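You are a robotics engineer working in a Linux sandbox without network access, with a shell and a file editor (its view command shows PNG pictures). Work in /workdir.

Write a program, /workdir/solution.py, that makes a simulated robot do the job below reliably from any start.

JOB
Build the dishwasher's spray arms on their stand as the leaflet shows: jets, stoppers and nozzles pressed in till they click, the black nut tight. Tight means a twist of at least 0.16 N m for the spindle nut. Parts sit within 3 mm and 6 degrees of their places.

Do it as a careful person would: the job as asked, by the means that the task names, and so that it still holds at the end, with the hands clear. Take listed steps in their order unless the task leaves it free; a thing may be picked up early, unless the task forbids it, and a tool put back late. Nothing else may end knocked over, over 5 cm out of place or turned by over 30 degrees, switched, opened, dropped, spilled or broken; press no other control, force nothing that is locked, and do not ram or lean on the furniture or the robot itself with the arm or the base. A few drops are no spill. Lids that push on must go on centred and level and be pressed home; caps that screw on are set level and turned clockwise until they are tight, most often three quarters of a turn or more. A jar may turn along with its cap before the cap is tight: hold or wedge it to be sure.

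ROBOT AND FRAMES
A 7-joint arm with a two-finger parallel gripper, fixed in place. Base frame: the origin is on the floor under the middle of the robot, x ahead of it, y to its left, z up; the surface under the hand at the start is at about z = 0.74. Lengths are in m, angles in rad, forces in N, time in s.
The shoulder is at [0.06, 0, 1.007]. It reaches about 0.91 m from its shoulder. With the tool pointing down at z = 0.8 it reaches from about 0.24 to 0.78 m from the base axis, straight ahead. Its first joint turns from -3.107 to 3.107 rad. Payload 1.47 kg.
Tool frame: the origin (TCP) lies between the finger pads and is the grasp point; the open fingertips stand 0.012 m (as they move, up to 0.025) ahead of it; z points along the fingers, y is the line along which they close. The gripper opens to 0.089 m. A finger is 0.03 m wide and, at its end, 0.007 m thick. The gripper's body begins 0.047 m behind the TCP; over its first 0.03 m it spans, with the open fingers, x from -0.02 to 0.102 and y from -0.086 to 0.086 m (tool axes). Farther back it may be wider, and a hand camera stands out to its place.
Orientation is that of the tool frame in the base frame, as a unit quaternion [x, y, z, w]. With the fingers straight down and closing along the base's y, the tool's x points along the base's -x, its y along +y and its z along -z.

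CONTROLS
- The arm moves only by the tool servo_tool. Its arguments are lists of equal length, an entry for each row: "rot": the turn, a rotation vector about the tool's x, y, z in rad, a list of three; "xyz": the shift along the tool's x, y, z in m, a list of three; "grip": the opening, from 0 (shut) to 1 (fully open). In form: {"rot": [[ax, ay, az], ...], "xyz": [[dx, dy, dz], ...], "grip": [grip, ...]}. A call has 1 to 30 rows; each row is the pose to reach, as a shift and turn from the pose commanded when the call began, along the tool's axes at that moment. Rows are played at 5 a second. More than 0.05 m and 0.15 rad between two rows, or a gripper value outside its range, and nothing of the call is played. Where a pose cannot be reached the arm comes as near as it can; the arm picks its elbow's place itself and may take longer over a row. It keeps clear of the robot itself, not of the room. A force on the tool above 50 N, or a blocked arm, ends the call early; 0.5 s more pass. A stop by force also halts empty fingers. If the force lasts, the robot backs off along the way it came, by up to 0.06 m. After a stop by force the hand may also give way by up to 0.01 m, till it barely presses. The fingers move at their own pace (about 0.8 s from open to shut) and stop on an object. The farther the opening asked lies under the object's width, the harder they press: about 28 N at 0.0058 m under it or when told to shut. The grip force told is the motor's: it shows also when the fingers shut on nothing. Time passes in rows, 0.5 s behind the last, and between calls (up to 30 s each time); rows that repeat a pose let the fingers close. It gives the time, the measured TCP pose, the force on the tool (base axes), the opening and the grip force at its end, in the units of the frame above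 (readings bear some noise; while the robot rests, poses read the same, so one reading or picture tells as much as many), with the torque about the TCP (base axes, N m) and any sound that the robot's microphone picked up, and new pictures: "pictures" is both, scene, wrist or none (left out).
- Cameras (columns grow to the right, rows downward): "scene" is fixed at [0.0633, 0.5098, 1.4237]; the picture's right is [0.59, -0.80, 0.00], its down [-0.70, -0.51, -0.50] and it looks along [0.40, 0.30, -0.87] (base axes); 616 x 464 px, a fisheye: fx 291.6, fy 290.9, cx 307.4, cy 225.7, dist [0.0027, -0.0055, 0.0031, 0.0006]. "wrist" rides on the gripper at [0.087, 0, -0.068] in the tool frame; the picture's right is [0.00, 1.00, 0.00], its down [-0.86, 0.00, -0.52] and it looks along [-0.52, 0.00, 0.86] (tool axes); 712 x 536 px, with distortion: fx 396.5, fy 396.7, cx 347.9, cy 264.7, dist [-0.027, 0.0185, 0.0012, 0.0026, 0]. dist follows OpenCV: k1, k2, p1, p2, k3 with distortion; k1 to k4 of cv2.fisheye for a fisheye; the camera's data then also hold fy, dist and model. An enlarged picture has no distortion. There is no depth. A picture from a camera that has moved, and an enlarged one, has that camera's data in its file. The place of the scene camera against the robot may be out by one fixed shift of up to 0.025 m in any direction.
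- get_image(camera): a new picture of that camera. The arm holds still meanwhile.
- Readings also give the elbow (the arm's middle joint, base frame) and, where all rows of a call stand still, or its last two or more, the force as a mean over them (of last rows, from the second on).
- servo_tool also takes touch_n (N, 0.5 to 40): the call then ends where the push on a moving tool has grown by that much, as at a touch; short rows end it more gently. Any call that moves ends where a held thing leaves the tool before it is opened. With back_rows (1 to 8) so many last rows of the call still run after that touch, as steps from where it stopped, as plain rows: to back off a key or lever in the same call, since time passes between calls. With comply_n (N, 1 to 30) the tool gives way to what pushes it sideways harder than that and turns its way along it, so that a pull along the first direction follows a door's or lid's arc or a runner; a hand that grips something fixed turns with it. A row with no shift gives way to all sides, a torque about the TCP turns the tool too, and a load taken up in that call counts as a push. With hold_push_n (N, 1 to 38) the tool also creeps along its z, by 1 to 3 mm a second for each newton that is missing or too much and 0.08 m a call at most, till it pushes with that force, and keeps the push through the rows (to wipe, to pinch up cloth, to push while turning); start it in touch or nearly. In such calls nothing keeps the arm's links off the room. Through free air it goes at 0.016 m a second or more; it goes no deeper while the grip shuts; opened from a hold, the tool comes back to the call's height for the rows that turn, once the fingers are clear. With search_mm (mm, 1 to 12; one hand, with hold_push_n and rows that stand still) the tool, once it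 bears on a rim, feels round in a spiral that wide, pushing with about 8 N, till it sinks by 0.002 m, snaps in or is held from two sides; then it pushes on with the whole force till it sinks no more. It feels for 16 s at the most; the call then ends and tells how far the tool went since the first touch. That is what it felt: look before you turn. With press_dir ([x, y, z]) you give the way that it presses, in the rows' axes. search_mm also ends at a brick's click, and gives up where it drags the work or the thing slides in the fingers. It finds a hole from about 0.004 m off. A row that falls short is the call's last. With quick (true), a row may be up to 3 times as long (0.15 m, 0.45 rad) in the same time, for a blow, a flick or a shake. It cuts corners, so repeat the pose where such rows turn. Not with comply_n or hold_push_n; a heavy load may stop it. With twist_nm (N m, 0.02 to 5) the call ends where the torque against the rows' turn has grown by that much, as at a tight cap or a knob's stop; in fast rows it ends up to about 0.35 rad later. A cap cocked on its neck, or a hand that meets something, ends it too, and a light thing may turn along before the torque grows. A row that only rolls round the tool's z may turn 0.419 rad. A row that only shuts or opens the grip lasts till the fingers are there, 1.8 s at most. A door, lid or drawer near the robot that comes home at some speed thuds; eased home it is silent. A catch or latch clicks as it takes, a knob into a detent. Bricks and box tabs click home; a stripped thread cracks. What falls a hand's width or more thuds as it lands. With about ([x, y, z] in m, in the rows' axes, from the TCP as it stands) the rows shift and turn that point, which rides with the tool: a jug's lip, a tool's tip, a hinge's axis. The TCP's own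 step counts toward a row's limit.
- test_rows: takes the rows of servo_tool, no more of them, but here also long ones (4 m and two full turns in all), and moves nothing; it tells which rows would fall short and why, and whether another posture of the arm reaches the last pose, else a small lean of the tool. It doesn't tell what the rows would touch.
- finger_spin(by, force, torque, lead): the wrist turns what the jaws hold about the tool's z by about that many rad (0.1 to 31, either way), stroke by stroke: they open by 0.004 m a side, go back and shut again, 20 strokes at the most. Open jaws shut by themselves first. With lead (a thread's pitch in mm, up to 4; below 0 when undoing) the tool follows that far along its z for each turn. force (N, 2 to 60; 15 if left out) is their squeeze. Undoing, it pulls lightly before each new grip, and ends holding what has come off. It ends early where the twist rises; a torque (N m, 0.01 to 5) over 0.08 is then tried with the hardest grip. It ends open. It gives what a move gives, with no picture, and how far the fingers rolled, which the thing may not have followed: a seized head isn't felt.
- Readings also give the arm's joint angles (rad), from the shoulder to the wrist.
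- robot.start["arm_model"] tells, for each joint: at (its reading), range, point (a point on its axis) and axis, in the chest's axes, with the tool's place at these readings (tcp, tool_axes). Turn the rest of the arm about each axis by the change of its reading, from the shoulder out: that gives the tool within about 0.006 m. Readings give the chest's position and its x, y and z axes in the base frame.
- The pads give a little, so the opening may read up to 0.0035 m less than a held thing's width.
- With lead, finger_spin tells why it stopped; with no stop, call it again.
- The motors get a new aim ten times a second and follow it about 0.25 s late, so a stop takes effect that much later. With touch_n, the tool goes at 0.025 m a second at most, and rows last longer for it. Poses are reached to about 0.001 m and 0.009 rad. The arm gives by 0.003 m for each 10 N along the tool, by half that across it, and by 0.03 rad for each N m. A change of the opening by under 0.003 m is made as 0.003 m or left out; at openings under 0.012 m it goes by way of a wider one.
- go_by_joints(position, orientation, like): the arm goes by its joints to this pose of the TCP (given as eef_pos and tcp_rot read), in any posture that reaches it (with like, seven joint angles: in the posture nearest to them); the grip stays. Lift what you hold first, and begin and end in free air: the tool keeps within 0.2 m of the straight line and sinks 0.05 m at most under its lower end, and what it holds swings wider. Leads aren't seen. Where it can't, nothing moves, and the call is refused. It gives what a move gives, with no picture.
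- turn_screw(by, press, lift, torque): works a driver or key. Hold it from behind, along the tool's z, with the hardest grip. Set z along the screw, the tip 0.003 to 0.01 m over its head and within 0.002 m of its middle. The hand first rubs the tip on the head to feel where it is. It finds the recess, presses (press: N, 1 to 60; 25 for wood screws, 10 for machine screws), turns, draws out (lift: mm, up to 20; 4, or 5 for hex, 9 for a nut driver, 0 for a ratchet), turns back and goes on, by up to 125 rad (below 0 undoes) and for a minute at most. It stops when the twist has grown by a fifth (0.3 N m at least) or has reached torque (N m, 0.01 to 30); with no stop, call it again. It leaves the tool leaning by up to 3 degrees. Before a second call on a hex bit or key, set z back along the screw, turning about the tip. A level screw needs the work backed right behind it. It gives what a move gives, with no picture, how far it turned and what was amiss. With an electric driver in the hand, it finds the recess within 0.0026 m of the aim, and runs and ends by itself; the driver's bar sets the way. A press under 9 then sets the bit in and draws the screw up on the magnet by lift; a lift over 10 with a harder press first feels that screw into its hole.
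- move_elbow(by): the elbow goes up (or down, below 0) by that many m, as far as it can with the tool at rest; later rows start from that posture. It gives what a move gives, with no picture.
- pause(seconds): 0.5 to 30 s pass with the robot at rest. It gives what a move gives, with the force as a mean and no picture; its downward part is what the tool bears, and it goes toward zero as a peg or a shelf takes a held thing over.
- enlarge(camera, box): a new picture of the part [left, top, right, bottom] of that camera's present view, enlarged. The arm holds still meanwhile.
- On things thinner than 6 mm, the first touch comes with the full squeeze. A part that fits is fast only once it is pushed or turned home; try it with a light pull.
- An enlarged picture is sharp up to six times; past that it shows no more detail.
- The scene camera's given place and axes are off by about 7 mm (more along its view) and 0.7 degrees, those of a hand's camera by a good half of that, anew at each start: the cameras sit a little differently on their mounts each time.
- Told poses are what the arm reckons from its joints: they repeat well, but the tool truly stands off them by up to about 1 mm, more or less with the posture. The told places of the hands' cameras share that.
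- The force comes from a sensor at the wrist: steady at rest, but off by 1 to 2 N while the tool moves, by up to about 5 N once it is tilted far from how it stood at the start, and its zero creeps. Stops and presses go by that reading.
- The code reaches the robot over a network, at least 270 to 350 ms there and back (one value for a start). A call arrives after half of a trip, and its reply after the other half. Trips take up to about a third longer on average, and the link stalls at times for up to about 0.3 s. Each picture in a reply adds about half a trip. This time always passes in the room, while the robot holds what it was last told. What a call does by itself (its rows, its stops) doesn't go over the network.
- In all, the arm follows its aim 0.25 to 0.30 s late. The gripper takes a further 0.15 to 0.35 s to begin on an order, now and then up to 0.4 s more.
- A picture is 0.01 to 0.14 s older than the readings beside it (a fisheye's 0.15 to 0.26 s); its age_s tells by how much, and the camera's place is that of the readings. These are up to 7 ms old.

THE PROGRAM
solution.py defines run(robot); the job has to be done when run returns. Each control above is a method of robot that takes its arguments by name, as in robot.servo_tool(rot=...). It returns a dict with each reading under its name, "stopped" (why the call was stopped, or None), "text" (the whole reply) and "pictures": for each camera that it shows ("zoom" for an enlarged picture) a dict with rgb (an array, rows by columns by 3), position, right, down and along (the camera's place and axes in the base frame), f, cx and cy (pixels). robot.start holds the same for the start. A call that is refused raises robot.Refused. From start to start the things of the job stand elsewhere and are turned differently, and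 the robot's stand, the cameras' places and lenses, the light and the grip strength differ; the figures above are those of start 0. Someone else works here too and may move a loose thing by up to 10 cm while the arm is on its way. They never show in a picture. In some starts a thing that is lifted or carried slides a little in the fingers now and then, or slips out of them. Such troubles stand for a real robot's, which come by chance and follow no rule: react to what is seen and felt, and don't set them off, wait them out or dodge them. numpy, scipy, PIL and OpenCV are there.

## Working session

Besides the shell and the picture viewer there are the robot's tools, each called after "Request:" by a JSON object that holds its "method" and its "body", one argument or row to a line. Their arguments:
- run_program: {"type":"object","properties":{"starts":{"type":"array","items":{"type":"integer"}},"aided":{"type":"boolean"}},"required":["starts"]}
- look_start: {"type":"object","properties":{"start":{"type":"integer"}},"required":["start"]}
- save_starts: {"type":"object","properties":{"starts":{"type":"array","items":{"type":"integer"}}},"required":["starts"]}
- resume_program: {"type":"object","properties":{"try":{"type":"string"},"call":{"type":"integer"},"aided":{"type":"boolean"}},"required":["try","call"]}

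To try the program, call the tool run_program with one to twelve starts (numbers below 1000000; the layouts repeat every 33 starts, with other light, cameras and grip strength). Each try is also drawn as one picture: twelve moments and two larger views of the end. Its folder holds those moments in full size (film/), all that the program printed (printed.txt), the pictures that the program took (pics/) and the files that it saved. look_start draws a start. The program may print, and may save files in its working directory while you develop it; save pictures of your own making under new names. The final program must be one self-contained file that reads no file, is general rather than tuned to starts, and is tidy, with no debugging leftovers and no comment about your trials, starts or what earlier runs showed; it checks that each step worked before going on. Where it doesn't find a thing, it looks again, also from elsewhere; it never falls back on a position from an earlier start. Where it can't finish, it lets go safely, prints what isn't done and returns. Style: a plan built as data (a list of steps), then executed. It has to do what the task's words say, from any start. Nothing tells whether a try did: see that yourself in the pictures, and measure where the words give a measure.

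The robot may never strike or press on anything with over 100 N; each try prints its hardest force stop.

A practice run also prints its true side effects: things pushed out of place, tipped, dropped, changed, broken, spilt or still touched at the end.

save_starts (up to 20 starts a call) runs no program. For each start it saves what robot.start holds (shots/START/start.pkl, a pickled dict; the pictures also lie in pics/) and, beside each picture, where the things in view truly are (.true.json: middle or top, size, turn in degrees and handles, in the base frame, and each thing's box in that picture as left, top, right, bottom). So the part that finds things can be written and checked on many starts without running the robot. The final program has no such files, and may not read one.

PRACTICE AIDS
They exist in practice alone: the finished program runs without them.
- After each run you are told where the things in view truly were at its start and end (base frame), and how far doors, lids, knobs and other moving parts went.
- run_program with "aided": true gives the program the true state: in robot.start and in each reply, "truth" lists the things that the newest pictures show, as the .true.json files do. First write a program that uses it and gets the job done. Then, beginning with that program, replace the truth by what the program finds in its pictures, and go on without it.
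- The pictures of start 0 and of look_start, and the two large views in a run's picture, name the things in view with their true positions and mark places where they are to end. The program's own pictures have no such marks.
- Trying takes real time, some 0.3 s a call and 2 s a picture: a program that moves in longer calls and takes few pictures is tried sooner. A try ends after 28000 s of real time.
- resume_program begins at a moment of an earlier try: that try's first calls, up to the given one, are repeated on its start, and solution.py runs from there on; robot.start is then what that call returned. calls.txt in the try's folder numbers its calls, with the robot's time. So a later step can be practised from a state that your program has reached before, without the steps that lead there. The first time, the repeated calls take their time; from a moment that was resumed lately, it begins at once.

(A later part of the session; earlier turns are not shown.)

```bash
cd /workdir/src; cat a_base.py f_grips.py
```

```text
"""Builds the dishwasher's spray arms on their stand, in the order of the leaflet.

The job is a list of steps (see `make_plan`).  Each step finds its part with the hand's camera,
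fits it and checks the result; a step that goes wrong is tried again from a fresh look.
Lengths are in metres.  Places are in the base frame, but with heights counted from the table.
"""
from dataclasses import dataclass, field, replace
from functools import lru_cache
from itertools import chain, groupby, islice, product

import cv2
import numpy as np
from scipy.ndimage import map_coordinates
from scipy.optimize import least_squares, minimize
from scipy.spatial.transform import Rotation

# ---------------------------------------------------------------------------------------------
# The parts and their places
# ---------------------------------------------------------------------------------------------


@dataclass(frozen=True)
class Round:
    """A turned part.  Pegs have a stem under the head; the others go over the spindle."""
    name: str
    colour: str
    radius: float
    length: float
    face: float                 # radius of the top face
    stem: float = 0.0           # radius of the stem
    stem_length: float = 0.0
    bore: float = 0.0
    grip_lean: float = 0.0      # how far the fingers lean off square to the part's axis


@dataclass(frozen=True)
class Slab:
    """A flat thing with a rectangular outline."""
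    name: str
    length: float
    width: float
    height: float
    hub: float = 0.0
    mouth: float = 0.0          # radius of the holes' chamfers
    holes: tuple = ()           # distances from the middle
    face: float = 0.00665       # radius of the bore's rim
    tipping: float = 0.0        # how far an arm tips on the spindle under a light push


JET = Round("jet", "blue", 0.0085, 0.024, 0.0066, 0.0045, 0.008, grip_lean=0.14)
STOPPER = replace(JET, name="stopper", colour="red")
NOZZLE = Round("nozzle", "brass", 0.007, 0.023, 0.00508, 0.0035, 0.009, grip_lean=0.055)
RING = Round("bearing ring", "white", 0.016, 0.009, 0.01555, bore=0.0065)
SPACER = Round("spacer", "orange", 0.013, 0.026, 0.0125, bore=0.0065)
NUT = Round("spindle nut", "black", 0.0165, 0.019, 0.0141)
SMALL_KINDS = (JET, STOPPER, NOZZLE, SPACER, RING, NUT)

PLATE = Slab("stand", 0.38, 0.07, 0.008)
WASH_ARM = Slab("wash arm", 0.37, 0.036, 0.018, 0.024, 0.00655, (0.05, 0.09, 0.13, 0.17))
RINSE_ARM = Slab("rinse arm", 0.28, 0.02, 0.016, 0.017, 0.00505, (0.062, 0.122), tipping=0.07)
JET_BOARD = Slab("jet board", 0.194, 0.094, 0.014)
NOZZLE_BOARD = Slab("nozzle board", 0.094, 0.094, 0.014)
LEAFLET = Slab("leaflet", 0.42, 0.08, 0.27)

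TABLE_HEIGHT = 0.74
BOSS_RADIUS, BOSS_TOP = 0.021, 0.030
SPINDLE_TOP = 0.122
WASH_SEAT, SPACER_SEAT, RINSE_SEAT, RING_SEAT, NUT_SEAT = 0.039, 0.057, 0.083, 0.099, 0.108
NUT_TRAVEL, NUT_TORQUE = 0.0086, 0.16

FULL_OPENING = 0.089
PAD_HALF_WIDTH, PAD_CORNER = 0.015, 0.005

UP = np.array([0.0, 0.0, 1.0])


@dataclass(eq=False)
class Thing:
    """A part with its middle and its axis (a peg's points from the stem to the head)."""
    kind: object
    centre: np.ndarray
    axis: np.ndarray
    seen_from: float = 1.0

    @property
    def lying(self):
        return abs(self.axis[2]) < 0.7

    @property
    def across(self):
        return unit(np.cross(UP, self.axis))


class Mishap(Exception):
    """Something didn't go as meant; the step may be tried again."""


def thickness(kind):
    """A part's size along its bore or stem."""
    return kind.height if isinstance(kind, Slab) else kind.length


def top_rims(kind):
    """The radii of the circles that show on a part's top."""
    return (kind.face, kind.bore + 0.0015) if kind in (RING, SPACER) else (kind.face,)


def fingertip(opening):
    """How far the fingertips stand ahead of the TCP."""
    return np.interp(opening, [0, 0.014, 0.026, 0.036, 0.05, 0.089],
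                     [0.0248, 0.0256, 0.0256, 0.0251, 0.0235, 0.0129])


def unit(v):
    return np.asarray(v, float) / np.linalg.norm(v)


def turn(rotvec):
    return cv2.Rodrigues(np.asarray(rotvec, float))[0]


def rotvec(matrix):
    return Rotation.from_matrix(matrix).as_rotvec()


def level(angle):
    return np.array([np.cos(angle), np.sin(angle), 0.0])


def bearing(v):
    return np.arctan2(v[1], v[0])


def wrap(angle):
    return (angle + np.pi) % (2 * np.pi) - np.pi


def apart(a, b):
    """The level distance between two places."""
    return np.hypot(a[0] - b[0], a[1] - b[1])


def at_height(place, height):
    return np.array([place[0], place[1], height])


def tool_axes(heading, lean=0.0, roll=0.0):
    """Fingers down with the camera toward `heading`, swung that way by `lean` and aside by `roll`."""
    return turn(heading * UP) @ turn([roll, 0, 0]) @ turn([0, -lean, 0]) @ np.diag([1.0, -1.0, -1.0])


def circle(axis, count=24):
    """Unit vectors all round an axis."""
    u = unit(np.cross(axis, np.eye(3)[np.argmin(np.abs(axis))]))
    angles = np.arange(count)[:, None] * 2 * np.pi / count
    return np.cos(angles) * u + np.sin(angles) * np.cross(axis, u)


def grid(*axes):
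    return np.stack(np.meshgrid(*axes, indexing="ij"), -1).reshape(-1, len(axes))


def span(low, high, step):
    return np.linspace(low, high, int(np.ceil((high - low) / step - 1e-9)) + 1)


# ---------------------------------------------------------------------------------------------
# Choosing grips and poses
# ---------------------------------------------------------------------------------------------

HOVER = 0.06
SHOULDER_GAP = 0.003            # how much of a peg's head stays below the pads
ARM_GRIP_OFFSET = {WASH_ARM: 0.04, RINSE_ARM: 0.035}
ALLOWANCES = ((0.005, 0.002, 0.003), (0.003, 0.0015, 0.003), (0.002, 0.0005, 0.0018))   # play, margin, bite
READY, EASY, AWKWARD, BY_STEM = range(4)    # ranks of holds; a part is fitted straight from a ready one
TIP_OVER = 0.57                 # a part is tipped over by going from this lean to the opposite one


@dataclass
class Reach:
    """A pose of the tool, and the posture from which it is approached."""
    place: np.ndarray
    axes: np.ndarray
    posture: np.ndarray


@dataclass
class Hold:
    """A way to take a part: `point` on it is to lie `shift` along the pads from their middle."""
    heading: float
    width: float
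    point: np.ndarray
    shift: float = 0.0
    lean: float = 0.0
    roll: float = 0.0
    rank: int = EASY


@dataclass
class Grip(Reach):
    hold: Hold
    opening: float


@dataclass
class Landing(Reach):
    outcome: Thing              # how the part will lie


def bite(point, opening):
    """How deep a point in the tool's frame lies within the pads' outline."""
    x = abs(point[0]) - (PAD_HALF_WIDTH - PAD_CORNER)
    z = point[2] - (fingertip(opening) - PAD_CORNER)
    return PAD_CORNER - np.hypot(max(x, 0), max(z, 0)) - min(max(x, z), 0)


def is_toppled(part):
    """Pegs are gripped lying and the other parts standing."""
    return isinstance(part.kind, Round) and part.lying != bool(part.kind.stem)


def surface(thing):
    """Points on a thing, for keeping it clear while it is carried."""
    kind = thing.kind
    if isinstance(kind, Round):
        return np.concatenate(shells(kind, thing.centre, thing.axis))[::2]
    local = grid(span(-kind.length / 2, kind.length / 2, 0.015), [-kind.width / 2, kind.width / 2],
                 [-kind.height / 2])
    return thing.centre + local @ np.array([thing.axis, thing.across, UP])


class Planner:
    """Finds poses that the arm can reach without touching anything."""

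    def __init__(self, arm, bench):
        self.arm, self.bench = arm, bench

    def outward(self, place):
        return bearing(place - self.arm.shoulder)

    def headings(self, place, step=0.35):
        """All headings, those that leave the wrist least twisted first."""
        twists = sorted(np.arange(-8 * 0.35, 8.1 * 0.35, step), key=abs)
        return [self.outward(place) + twist for twist in twists]

    def reaches(self, place, axes, opening, obstacles, approach=HOVER * UP):
        """The ways to bring the hand to a pose from `place + approach`."""
        if obstacles.clears(place + body_points(round(opening, 3)) @ axes.T, 0.004):
            for q in self.arm.postures(place, axes):
                before = self.arm.follows(q, place + approach, axes)
                if before is not None and all(self.arm.links_clear(end, obstacles) for end in (q, before)):
                    yield Reach(place, axes, before)

    def viewpoints(self, target, height, twists=(0.0, 0.5, -0.5)):
        """Poses from which the camera looks down on a place, from as nearly above as can be."""
        obstacles, heading = self.bench.obstacles(), self.outward(target)
        distance = apart(target, self.arm.shoulder)
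        for back, up, twist in product((0.0, 0.05, 0.1, 0.16, 0.24), (0.0, 0.05), twists):
            camera = at_height(target, height + up) + (max(distance - back, 0.34) - distance) * level(heading)
            lean = CAMERA_DOWN + 0.7 * np.arctan2(back, height)
            axes = tool_axes(heading + twist, lean)
            place = camera - axes @ CAMERA_PLACE
            if obstacles.clears(place + hand_points(FULL_OPENING) @ axes.T, 0.025):
                yield from self.reaches(place, axes, FULL_OPENING, obstacles, 0 * UP)

    def holds(self, part):
        """The ways to take a part, the best first."""
        kind, direction = part.kind, bearing(part.axis)
        if isinstance(kind, Slab):
            for roll, extra, side in product((0.0, 0.08, -0.08, 0.16, -0.16), (0.0, 0.008, 0.016), (0, np.pi)):
                yield Hold(direction + side, kind.width, part.centre, -ARM_GRIP_OFFSET[kind] - extra,
                           roll=roll, rank=READY)
            return
        if part.lying:
            plain = [Hold(direction + side, 2 * kind.radius, part.centre + 0.002 * part.axis) for side in (0, np.pi)]
        else:
            plain = [Hold(heading, 2 * kind.radius, part.centre + 0.2 * kind.length * UP)
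                     for heading in self.headings(part.centre)]
        awkward, by_stem = plain, []
        if part.lying and kind.stem:
            edge = part.centre + (kind.stem_length + SHOULDER_GAP - kind.length / 2) * part.axis
            for roll in (0.0, 0.08, -0.08):
                yield Hold(direction, 2 * kind.radius, edge, -PAD_HALF_WIDTH, -kind.grip_lean, roll, READY)
            awkward, by_stem = ([replace(hold, point=part.centre + along * part.axis) for hold in plain]
                                for along in (0.007, -0.007))
            plain += [Hold(direction + side, kind.length, part.centre) for side in (np.pi / 2, -np.pi / 2)]
            awkward += plain
        elif is_toppled(part):
            for lean, shift, hold in product((-TIP_OVER, TIP_OVER), (0.0, 0.003, -0.003), plain):
                yield replace(hold, lean=lean, shift=shift)
        else:
            yield from (replace(hold, rank=READY) for hold in plain)
        leans = (0.3, -0.3, 0.55, -0.55, 0.8, 0.95)
        poses = [(0.0, 0.0), (0.0, 0.009), (0.0, -0.009)] + [(lean, -0.01 * np.sign(lean)) for lean in leans]
        skews = (0.0, 0.3, -0.3, 0.45, -0.45, 0.6, -0.6) if part.lying else (0.0,)
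        usual = (0.0,), skews[:3], poses
        strained = (0.0, 0.16, -0.16), skews, poses + list(product((0.0, *leans), (0.012, -0.012)))
        for rank, ways, holds in ((EASY, usual, plain), (AWKWARD, strained, awkward), (BY_STEM, strained, by_stem)):
            for roll, skew, (lean, shift), hold in product(*ways, holds):
                yield Hold(hold.heading + skew, hold.width + 0.012 * abs(skew), hold.point, shift, lean, roll, rank)

    def grip(self, part, hold, obstacles, play, margin, least_bite):
        """The grip that gives a hold, with the fingers as low as they can go, or None."""
        axes, opening = tool_axes(hold.heading, hold.lean, hold.roll), round(hold.width + 2 * play, 3)
        place = hold.point - axes @ [hold.shift, 0.0, fingertip(opening) - PAD_CORNER]
        lift = obstacles.depth(place + closing_points(opening, round(hold.width, 3)) @ axes.T, margin)
        place = place + (lift + (0.003 if part.kind is NUT else 0.001)) * UP
        local = axes.T @ (hold.point - place)
        place = place + local[1] * axes[:, 1] * [1, 1, 0]
        if hold.rank == READY:
            firm = fingertip(opening) - local[2] > (0.0027 if part.lying or part.kind is RING else 0.006)
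        else:
            firm = bite(local, opening) > least_bite
        reach = next(self.reaches(place, axes, opening, obstacles), None) if firm else None
        return reach and Grip(**vars(reach), hold=hold, opening=opening)

    def grips(self, part, stacked=None, worst=BY_STEM):
        """The grips on a part, the best first, now or once `stacked` parts are on the spindle."""
        obstacles = self.bench.obstacles([part], stacked)
        for rank, holds in groupby(self.holds(part), lambda hold: hold.rank):
            if rank > worst:
                return
            for allowance, hold in product(ALLOWANCES, holds):
                grip = self.grip(part, hold, obstacles, *allowance)
                if grip is not None:
                    yield grip

    def has_grip(self, part, stacked=None, worst=BY_STEM):
        return any(self.grips(part, stacked, worst))

    def is_handy(self, part, stacked=None):
        return not self.way_out(part, stacked).any() and self.has_grip(part, stacked, EASY)

    def way_out(self, part, stacked=None):
        """The least level shift that brings a part out from under the spray arms."""
        above = Obstacles([row for row in self.bench.built_blocks(stacked) if row[-1] > part.centre[2] + 0.01])
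        shifts = (size * aside for size in span(0.0, 0.04, 0.003) for aside in circle(UP, 16))
        return next((shift for shift in shifts if above.depth(surface(part) + shift, 0.002) < 0.01), 0 * UP)

    def carrying_routes(self, start, goal, centre):
        """Routes for a held part, first those that keep it low and well in from the table's edge."""
        arm, bench, leeway = self.arm, self.bench, self.bench.leeway()
        here, there = arm.pose(start)[0], arm.pose(goal)[0]
        routes = list(arm.plain_routes(start, goal))
        for share, inward, height in product((0.3, 0.65, 1.0), (0.0, 0.05, 0.1, 0.16), (0.1, 0.14, 0.18, 0.23)):
            place = at_height(here + share * (there - here) + inward * bench.stand.across, height)
            turning = [arm.moved(q, place) for q in np.linspace(start, goal, 4)]
            routes += [turning, turning[1:], turning[:3], turning[1:3]]

        def risk(route):
            way = [start, *route, goal]
            poses = [arm.pose(q) for a, b in zip(way, way[1:])
                     for q in np.linspace(a, b, 2 + int(np.linalg.norm(b - a) / 0.2))]
            track = np.array([tcp + tool @ centre for tcp, tool, *_ in poses])
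            return np.exp(-bench.chart.patch.read(leeway, track) / (0.04 + 0.33 * np.abs(track[:, 2]))).sum()

        return sorted((route for route in routes if all(q is not None for q in route)), key=risk)

    def free_spots(self, near, without=()):
        """Places on the table that are easy to reach and stay clear of the work, the nearest first."""
        bench = self.bench
        spots = at_height(self.arm.shoulder, 0.0) + grid(span(-0.66, 0.66, 0.02), span(-0.66, 0.66, 0.02), [0.0])
        radius = np.hypot(*(spots - self.arm.shoulder)[:, :2].T)
        spots = spots[(radius > 0.32) & (radius < 0.66) & (bench.chart.patch.read(bench.chart.table, spots) > 0)]
        room = bench.obstacles(without, len(STACK)).distances(spots).min(1)
        cost = np.hypot(*(spots - near)[:, :2].T) - 8 * np.minimum(room, 0.06)
        return (spots[i] for i in np.argsort(cost) if room[i] > 0.028 and bench.on_table(spots[i], 0.05))

    def slides(self, part, grip):
        """Straight shifts that take a gripped part along the table to a free spot."""
        obstacles = self.bench.obstacles()
        points = np.r_[grip.place + hand_points(grip.opening) @ grip.axes.T, surface(part)] + 0.002 * UP
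        for spot in islice(self.free_spots(part.centre), 60 * (self.bench.support(part.centre) == 0)):
            shift = (spot - part.centre) * [1, 1, 0]
            way = span(0.0, 1.0, 0.005 / max(np.linalg.norm(shift), 0.005))[1:, None] * shift
            if all(obstacles.depth(points + step, 0.002) < 0 for step in way) and any(
                    np.abs(reach.posture - grip.posture).max() < 1.2
                    for reach in self.reaches(grip.place + shift, grip.axes, grip.opening, obstacles)):
                yield shift

    def landings(self, part, grip):
        """Poses in which to put a held part down so that it can be gripped for fitting."""
        kind, obstacles = part.kind, self.bench.obstacles()
        tipped = abs(grip.hold.lean) == TIP_OVER
        lean = -grip.hold.lean if tipped else grip.hold.lean
        held = (surface(part) - grip.place) @ grip.axes
        centre, axis = grip.axes.T @ (part.centre - grip.place), grip.axes.T @ part.axis
        for spot in islice(self.free_spots(part.centre), 60):
            for heading in self.headings(spot, 0.7):
                axes = tool_axes(heading, lean, grip.hold.roll)
                fingers = finger_points(grip.opening) @ axes.T
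                place = at_height(spot - axes @ centre, -min((held @ axes.T)[:, 2].min(), fingers[:, 2].min() - 0.0008))
                pointing = axes @ axis
                pointing = level(bearing(pointing)) if abs(pointing[2]) < 0.7 else UP
                outcomes = [resting(kind, spot, side * pointing, 0.0) for side in ((1, -1) if tipped else (1,))]
                if not obstacles.clears(place + fingers + 0.004 * UP, 0.003):
                    continue
                reach = next(self.reaches(place, axes, grip.opening, obstacles), None)
                if reach and all(self.has_grip(p, len(STACK), EASY if is_toppled(p) else READY) for p in outcomes):
                    yield Landing(**vars(reach), outcome=outcomes[0])

    def from_above(self, point, headings, opening=0.0, hover=HOVER):
        """Poses with the fingertips straight down at a point."""
        obstacles = self.bench.obstacles()
        for heading in sorted(headings, key=lambda heading: abs(wrap(heading - self.outward(point)))):
            yield from self.reaches(point + fingertip(opening) * UP, tool_axes(heading), opening, obstacles, hover * UP)

    def lowest_over_spindle(self, kind):
        """How low the TCP may go with a part on the spindle, which passes between the fingers."""
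        return 0.0 if isinstance(kind, Slab) else SPINDLE_TOP - 0.038

    def spindle_poses(self, kind, foot, seat):
        """Poses that hold a part on its seat; `foot` is the foot of its bore in the tool's frame."""
        bench = self.bench
        headings = self.headings(bench.stand.centre)
        if isinstance(kind, Slab):
            along = bearing(bench.stand.axis if kind is WASH_ARM else bench.stand.across)
            headings = sorted((along, along + np.pi), key=lambda heading: abs(wrap(heading - headings[0])))
        for heading in headings:
            axes = tool_axes(heading)
            place = at_height(bench.stand.centre, seat) - axes @ foot
            hover = place + (SPINDLE_TOP + 0.025 - seat) * UP
            place[2] = max(place[2], self.lowest_over_spindle(kind))
            yield from self.reaches(place, axes, 0.05, bench.obstacles(), hover - place)

    def peg_poses(self, arm_kind, distance, tip, lean, peg):
        """Poses that hold a peg upright and home in a hole; `tip` is its tip in the tool's frame."""
        bench, found = self.bench, []
        hole, obstacles = bench.hole(arm_kind, distance), bench.obstacles()
        opening = round(2 * peg.radius + 0.006, 3)
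        square = bearing(bench.arm_on_stand(arm_kind).across)
        for side, skew in product((0, np.pi), span(-1.1, 1.1, 0.1)):
            heading = square + side + skew
            axes = tool_axes(heading, lean)
            place = hole - peg.stem_length * UP - axes @ tip
            give = (0.012 if arm_kind is RINSE_ARM else 0.002) * UP
            if (obstacles.depth(place + finger_points(opening) @ axes.T, 0.002) > 0.003
                    or not obstacles.clears(place - give + body_points(opening) @ axes.T, 0.003)):
                continue
            for reach in self.reaches(place, axes, opening, obstacles, 0.04 * UP):
                spare = np.min(np.abs(self.arm.limits - reach.posture[:, None]))
                found.append((abs(skew) + 0.5 * abs(reach.posture[2]) - 5 * min(spare, 0.25), reach))
        return [reach for _, reach in sorted(found, key=lambda entry: entry[0])]
```

```bash
cd /workdir/src; cat d_bench.py g_hand.py
```

```text
# ---------------------------------------------------------------------------------------------
# What is known of the bench
# ---------------------------------------------------------------------------------------------

LEAFLET_SLOPE = 2.2
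STACK = ((RING, BOSS_TOP), (WASH_ARM, WASH_SEAT), (SPACER, SPACER_SEAT), (RINSE_ARM, RINSE_SEAT),
         (RING, RING_SEAT), (NUT, NUT_SEAT))
STACKED_BEFORE = {JET: 2, STOPPER: 2, SPACER: 2, RING: 4, NUT: 5, NOZZLE: 6}


def block(centre, top, radius=0.0, axis=(1.0, 0.0), half_length=0.0, half_width=0.0, floor=0.0):
    """An upright obstacle: a rectangle grown by `radius`, from `floor` up to `top`."""
    return (centre[0], centre[1], axis[0], axis[1], half_length, half_width, radius, top, floor)


def blocks_of(thing):
    kind = thing.kind
    if isinstance(kind, Slab):
        floor, top = thing.centre[2] - kind.height / 2, thing.centre[2] + kind.height / 2
        return [block(thing.centre, top, 0.0, thing.axis, kind.length / 2, kind.width / 2, floor),
                block(thing.centre, top, kind.hub, floor=floor)]
    if not thing.lying:
        return [block(thing.centre, thing.centre[2] + kind.length / 2, kind.radius)]
    head = thing.centre + thing.axis * kind.stem_length / 2
    return [block(head, head[2] + kind.radius, 0.0, thing.axis,
                  (kind.length - kind.stem_length) / 2, kind.radius),
            block(thing.centre, head[2] + kind.stem, 0.0, thing.axis, kind.length / 2, kind.stem)]


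def block_shape(row, margin=0.002):
    """The corners of a block."""
    x, y, c, s, half_length, half_width, radius, top, floor = row
    rim = grid([-half_length, half_length], [-half_width, half_width], [floor, top])
    rim = rim @ np.array([[c, s, 0], [-s, c, 0], UP]) + [x, y, 0]
    return (rim[:, None] + (radius + margin) * circle(UP, 8)).reshape(-1, 3)


class Obstacles:
    """Blocks on the table, and the table itself."""

    def __init__(self, blocks):
        self.rows = np.array(blocks, float).reshape(-1, 9)
        self.extent = np.hypot(self.rows[:, 4], self.rows[:, 5]) + self.rows[:, 6]

    def distances(self, points, chosen=slice(None)):
        x, y, c, s, half_length, half_width, radius = self.rows[chosen, :7].T
        dx, dy = points[:, :1] - x, points[:, 1:2] - y
        return np.hypot(np.maximum(np.abs(dx * c + dy * s) - half_length, 0),
                        np.maximum(np.abs(dy * c - dx * s) - half_width, 0)) - radius

    def depth(self, points, margin):
        """How far the points would have to rise to be clear of all that is within the margin."""
        lowest, middle = points[:, 2].min(), points.mean(0)
        reach = np.hypot(*(points - middle)[:, :2].T).max() + margin
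        near = np.hypot(*(self.rows[:, :2] - middle[:2]).T) < reach + self.extent
        near &= self.rows[:, 7] > lowest - margin - 0.03
        if not near.any():
            return -lowest
        tops = np.where(self.distances(points, near) < margin, self.rows[near, 7], 0.0)
        return np.max(tops.max(1) - points[:, 2])

    def clears(self, points, margin):
        return self.depth(points, margin) < -margin


class Bench:
    """The stand with what is built on it, and the things that lie about."""

    def __init__(self, shoulder):
        self.shoulder = shoulder
        self.chart = self.stand = self.leaflet = self.rinse_axis = None
        self.slabs, self.parts, self.clutter = {}, [], []
        self.stacked = 0            # how many entries of STACK are on the spindle
        self.pegs = {}              # for (arm, distance along it): whether the peg in that hole has clicked

    def loose(self, kind):
        return [thing for thing in [*self.slabs.values(), *self.parts] if thing.kind is kind]

    def add(self, thing):
        if isinstance(thing.kind, Slab):
            self.slabs[thing.kind] = thing
        else:
            self.parts.append(thing)

    def remove(self, thing):
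        self.slabs.pop(thing.kind, None)
        self.parts = [part for part in self.parts if part is not thing]

    def arm_on_stand(self, kind):
        if kind is WASH_ARM:
            return Thing(kind, at_height(self.stand.centre, WASH_SEAT + kind.height / 2), self.stand.axis)
        axis = self.stand.across if self.rinse_axis is None else self.rinse_axis
        return Thing(kind, at_height(self.stand.centre, RINSE_SEAT + kind.height / 2), axis)

    def hole(self, kind, distance):
        arm = self.arm_on_stand(kind)
        return arm.centre + distance * arm.axis + kind.height / 2 * UP

    def stand_blocks(self):
        """The spindle and the cradles."""
        stand = self.stand
        return [block(stand.centre, BOSS_TOP, 0.025), block(stand.centre, SPINDLE_TOP, 0.006),
                *(block(stand.centre + side * 0.15 * stand.axis, 0.052, 0.0, stand.axis, 0.009, 0.026)
                  for side in (-1, 1))]

    def built_blocks(self, stacked=None):
        """What is built, or what will be once `stacked` parts are on the spindle, with their pegs."""
        blocks = []
        for kind, seat in STACK[:self.stacked if stacked is None else stacked]:
            if isinstance(kind, Round):
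                blocks.append(block(self.stand.centre, seat + kind.length, kind.radius, floor=seat))
                continue
            blocks += blocks_of(self.arm_on_stand(kind))
            peg = JET if kind is WASH_ARM else NOZZLE
            for distance in (side * d for d in kind.holes for side in (-1, 1)):
                if stacked is not None or (kind, distance) in self.pegs:
                    hole = self.hole(kind, distance)
                    blocks.append(block(hole, hole[2] + peg.length - peg.stem_length, peg.radius, floor=hole[2]))
        return blocks

    def leaflet_blocks(self):
        """The leaflet as a stair, a little short: a finger may brush past its ends."""
        if self.leaflet is None:
            return []
        back = self.leaflet.across
        foot = self.leaflet.centre - back * LEAFLET.width / 2
        return [block(foot + back * (depth + 0.22) / 2, min(LEAFLET.height, (depth + 0.012) * LEAFLET_SLOPE),
                      0.0, self.leaflet.axis, LEAFLET.length / 2 - 0.002, (0.22 - depth) / 2)
                for depth in span(0.0, 0.12, 0.012)]

    def obstacles(self, without=(), stacked=None):
        blocks = self.leaflet_blocks() + self.clutter
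        if self.stand is not None:
            blocks += blocks_of(self.stand) + self.stand_blocks() + self.built_blocks(stacked)
        for thing in [*self.slabs.values(), *self.parts]:
            if thing not in without:
                blocks += blocks_of(thing)
        return Obstacles(blocks)

    def support(self, place):
        """The height of what a small part would lie on there."""
        return max([0.0] + [s.kind.height for s in [self.stand, *self.slabs.values()] if covers(s, place, 0.003)])

    def on_table(self, place, margin=0.0):
        ring = place + margin * circle(UP, 8)
        return bool(np.all(self.chart.patch.read(self.chart.table.astype(np.float32), ring) > 0.5))

    def leeway(self):
        """For each cell of the chart, how far a part may roll and still be on the table and in reach."""
        patch = self.chart.patch
        in_reach = np.linalg.norm((patch.points - self.shoulder)[..., :2], axis=2) < 0.84
        return cv2.distanceTransform(self.chart.table * in_reach, cv2.DIST_L2, 5) * patch.cell

    def leaflet_shape(self):
        if self.leaflet is None:
            return []
        side, depth = grid(span(-0.22, 0.22, 0.04), span(0.0, 0.2, 0.02)).T
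        height = np.minimum(depth * LEAFLET_SLOPE, LEAFLET.height)
        foot = at_height(self.leaflet.centre - self.leaflet.across * LEAFLET.width / 2, 0.0)
        local = np.r_[np.c_[side, depth, height], np.c_[side, depth, 0 * height]]
        return [foot + local @ np.array([self.leaflet.axis, self.leaflet.across, UP])]

    def lookalikes(self, kind):
        """Shapes of the things that may hide this kind of part or be taken for it."""
        blocks = self.stand_blocks() + self.built_blocks()
        if kind.colour in HUES:
            return self.leaflet_shape() + [np.maximum(block_shape(row, 0.003), [-9, -9, 0.024]) for row in blocks]
        for slab in [self.stand, *self.slabs.values()]:
            if slab.kind.hub or (slab.kind is PLATE) == (kind is NUT):
                blocks += blocks_of(slab)
        return self.leaflet_shape() + [block_shape(row) for row in blocks]

    def read_survey(self, views):
        """Finds all that is on the table anew."""
        self.chart = chart = Chart(views, self.stand.centre, 0.8, [block_shape(row) for row in self.built_blocks()])
        chart.erase(corners(self.stand, 0.002))
        self.slabs, self.parts, self.leaflet, self.clutter = {}, [], None, []
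        for kind in (JET_BOARD, WASH_ARM, RINSE_ARM, NOZZLE_BOARD, LEAFLET):
            if kind not in dict(STACK[:self.stacked]):
                slab, score = chart.locate(kind)
                if score > (0.45 if kind is LEAFLET else 0.6):
                    self.slabs[kind] = slab
                    chart.erase(corners(slab, 0.002))
        self.leaflet = self.slabs.pop(LEAFLET, None)
        for view in views:
            self.note_parts(view, 0.45)
        self.clutter = self.unknown_blocks(views)

    def unknown_blocks(self, views):
        """Whatever else stands on the table counts as tall."""
        chart = Chart(views, self.stand.centre, 0.8, self.lookalikes(JET))
        rest = ((chart.signs > 0) & ~chart.bare).astype(np.uint8)
        for row in self.obstacles().rows:
            chart.patch.fill(rest, block_shape(row, 0.015), 0)
        rest = cv2.morphologyEx(rest, cv2.MORPH_OPEN, disc(6))
        blocks = []
        for outline in cv2.findContours(rest, cv2.RETR_EXTERNAL, cv2.CHAIN_APPROX_SIMPLE)[0]:
            (i, j), size, angle = cv2.minAreaRect(outline)
            centre = chart.patch.centre[:2] + (np.array([i, j]) - chart.patch.half) * chart.patch.cell
            blocks.append(block(centre, 0.2, 0.01, level(np.radians(angle)),
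                                *np.multiply(size, chart.patch.cell / 2)))
        return blocks

    def note_parts(self, view, half):
        """Brings the list of small parts up to date with a wide view."""
        overlay = Overlay(view, at_height(view.place, 0.01), half, 0.0015)
        table = self.chart.patch.read(self.chart.table, overlay.points.reshape(-1, 3))
        table = table.reshape(overlay.points.shape[:2])
        seen = []
        for kind in SMALL_KINDS:
            hidden = self.lookalikes(kind)

            def identify(near):
                for known in self.parts:
                    if (known.kind is kind and known not in seen and apart(known.centre, near) < 0.011
                            and known.seen_from < 0.9 * np.linalg.norm(view.place - near)):
                        return known
                part, score = fit_part(view, kind, near, self.support(near), hidden)
                alone = not any(apart(part.centre, p.centre) < 0.011 for p in seen)
                return part if score > 0.62 and alone and self.on_table(part.centre) else None

            for part in spot_parts(overlay, kind, hidden, table, identify):
                seen.append(part)
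        self.parts = seen + [p for p in self.parts if apart(p.centre, view.place) > 0.06
                             and not any(apart(p.centre, s.centre) < 0.014 for s in seen)]

    def slab_moved(self, view):
        chart = Chart([view], view.place, 0.3)
        return any(chart.shows_gone(slab) for slab in self.slabs.values())


# ---------------------------------------------------------------------------------------------
# Moving and looking
# ---------------------------------------------------------------------------------------------

GIVE = 0.0003                   # how far the arm gives for each newton
CARRY_STEP = 0.02               # how far a held part is carried in one row


@dataclass
class Held:
    """A part in the fingers.  Its middle, axis and surface are in the tool's frame."""
    part: Thing                 # as it lay
    grip: Grip
    centre: np.ndarray
    axis: np.ndarray
    points: np.ndarray

    @property
    def half(self):
        """From the middle to the top."""
        return self.axis * thickness(self.part.kind) / 2

    @property
    def foot(self):
        return self.centre - self.half

    @property
    def upright_lean(self):
        """The lean of the tool at which the part stands upright."""
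        return np.arctan2(self.axis[0], -self.axis[2])


class Hand:
    """The robot's controls, in terms of places and of the tool's axes."""

    def __init__(self, robot, arm):
        self.robot, self.arm, self.optics = robot, arm, Optics()
        self.lens = robot.start["pictures"]["wrist"]
        self.asked, self.held = FULL_OPENING, None
        self.clicks = 0             # catches heard to take, less those heard to let go
        self.read(robot.start)
        self.aim, self.aim_axes = self.place, self.axes
        self.zero_loads()

    @property
    def origin(self):
        return self.optics.table_height * UP

    @property
    def push(self):
        """The force on the tool, less the one that it had in free air."""
        return self.force - self.rest_force

    @property
    def foot(self):
        """Where the held part's foot is."""
        return self.place + self.axes @ self.held.foot

    def zero_loads(self):
        self.rest_force, self.rest_torque = self.force, self.torque

    def read(self, reply):
        self.place = np.array(reply["eef_pos"]) - self.origin
        self.axes = Rotation.from_quat(reply["tcp_rot"]).as_matrix()
        self.joints, self.opening = np.array(reply["joint angles"]), reply["opening"]
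        self.force, self.torque = np.array(reply["wrist_force"]), np.array(reply["torque"])
        self.stopped = reply.get("stopped") or ""
        heard = str(reply.get("heard", ""))
        self.clicks += heard.count("snap") + heard.count("click") - heard.count("pop")

    def take_note(self, reply, may_stop=False):
        """Reads a move's reply.  Returns whether the move ended early, as it may."""
        self.read(reply)
        if self.stopped:
            self.aim, self.aim_axes = self.place - GIVE * self.push * UP, self.axes
        if self.held is not None and (self.opening < 0.004 or "left the tool" in self.stopped):
            self.held = None
            raise Mishap("the part slipped out of the fingers")
        if self.stopped and (not may_stop or "limit" in self.stopped or "blocked" in self.stopped):
            raise Mishap(self.stopped)
        return bool(self.stopped)

    def play(self, poses, may_stop, **feeling):
        """Leads the tool through poses, five a second.  Returns whether that ended early, as it may."""
        reply = self.robot.servo_tool(rot=[rotvec(self.aim_axes.T @ axes).tolist() for _, axes in poses],
                                      xyz=[((place - self.aim) @ self.aim_axes).tolist() for place, _ in poses],
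                                      grip=[self.asked / FULL_OPENING] * len(poses), **feeling)
        self.aim, self.aim_axes = poses[-1]
        return self.take_note(reply, may_stop)

    def move(self, place=None, axes=None, opening=None, step=0.03, rest=0, sway=0.0, **feeling):
        """A straight move, which may end in a small level circle of radius `sway`.

        Returns whether what `feeling` asks for ended it early.
        """
        place = self.aim if place is None else place
        axes = self.aim_axes if axes is None else axes
        self.asked = self.asked if opening is None else min(opening, FULL_OPENING)
        shift, spin = place - self.aim, rotvec(self.aim_axes.T @ axes)
        count = np.ceil(max(np.linalg.norm(shift) / step, np.linalg.norm(spin) / 0.14, 1))
        after = [(place + sway * aside, axes) for aside in circle(UP, 7) if sway] + [(place, axes)] * rest
        way = [(self.aim + share * shift, self.aim_axes @ turn(share * spin))
               for share in np.linspace(0, 1, int(min(count, 30 - len(after))) + 1)[1:]]
        return self.play(way + after, bool(feeling), **feeling)

    def shift(self, by, **options):
        return self.move(self.aim + by, **options)

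    def open_to(self, opening):
        self.held = None
        if abs(opening - self.asked) > 0.001:
            self.move(opening=opening)

    def tare(self):
        self.move(rest=2)
        self.zero_loads()

    def spin(self, **options):
        """Turns what is in the jaws stroke by stroke.  Returns whether the twist ended it."""
        self.held = None
        self.take_note(self.robot.finger_spin(**options), True)
        self.aim, self.aim_axes, self.asked = self.place, self.axes, self.opening
        return bool(self.stopped)

    def go(self, posture, obstacles, routes=()):
        """Goes to a posture by the joints, round the obstacles.  Returns whether there was a way."""
        points = hand_points(self.opening)
        if self.held is not None:
            points = np.r_[points, self.held.points]
        for skipped in range(4):
            way = next(islice(self.arm.ways(self.joints, posture, points, obstacles, routes), skipped, None), None)
            if way is None:
                break
            if all((self.held is None and self.go_by_joints(q)) or self.glide(q) for q in way):
                return True
        return False

    def go_by_joints(self, posture):
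        place, axes = self.arm.pose(posture)[:2]
        try:
            reply = self.robot.go_by_joints(position=(place + self.origin).tolist(), like=posture.tolist(),
                                            orientation=Rotation.from_matrix(axes).as_quat().tolist())
        except self.robot.Refused:
            return False
        self.aim, self.aim_axes = place, axes
        self.take_note(reply)
        self.zero_loads()
        return True

    def glide(self, posture):
        """Goes the joints' way gently, led by the tool.  Returns whether the tool got there."""
        stages = np.linspace(self.joints, posture, 2 + int(np.abs(posture - self.joints).max() / 0.7))
        for start, end in zip(stages, stages[1:]):
            (here, facing), (there, axes) = self.arm.pose(start)[:2], self.arm.pose(end)[:2]
            count = max(np.linalg.norm(there - here) / CARRY_STEP, np.linalg.norm(rotvec(facing.T @ axes)) / 0.11)
            poses = [self.arm.pose(q)[:2] for q in np.linspace(start, end, min(int(count), 29) + 2)[1:]]
            fell_short = self.play(poses, True)
            if fell_short or np.abs(self.joints - end).max() > 0.35:
                if not self.go_by_joints(end) and fell_short:
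                    return False
        self.zero_loads()
        return True

    def picture(self):
        return View(self.robot.get_image(camera="wrist")["pictures"]["wrist"], self.optics, self.opening)

    def zoom(self, point, half):
        """An enlarged picture that reaches about `half` round a point."""
        ray = CAMERA_AXES.T @ (self.axes.T @ (point - self.place) - CAMERA_PLACE)
        size = np.array(self.lens["rgb"].shape[1::-1])
        reach = np.minimum(self.lens["f"] * half / ray[2] * size / size[1], size / 2)
        middle = self.lens["f"] * ray[:2] / ray[2] + [self.lens["cx"], self.lens["cy"]]
        middle = np.clip(middle, reach, size - reach)
        box = [int(edge) for edge in (*(middle - reach), *(middle + reach))]
        return View(self.robot.enlarge(camera="wrist", box=box)["pictures"]["zoom"], self.optics, self.opening)
```

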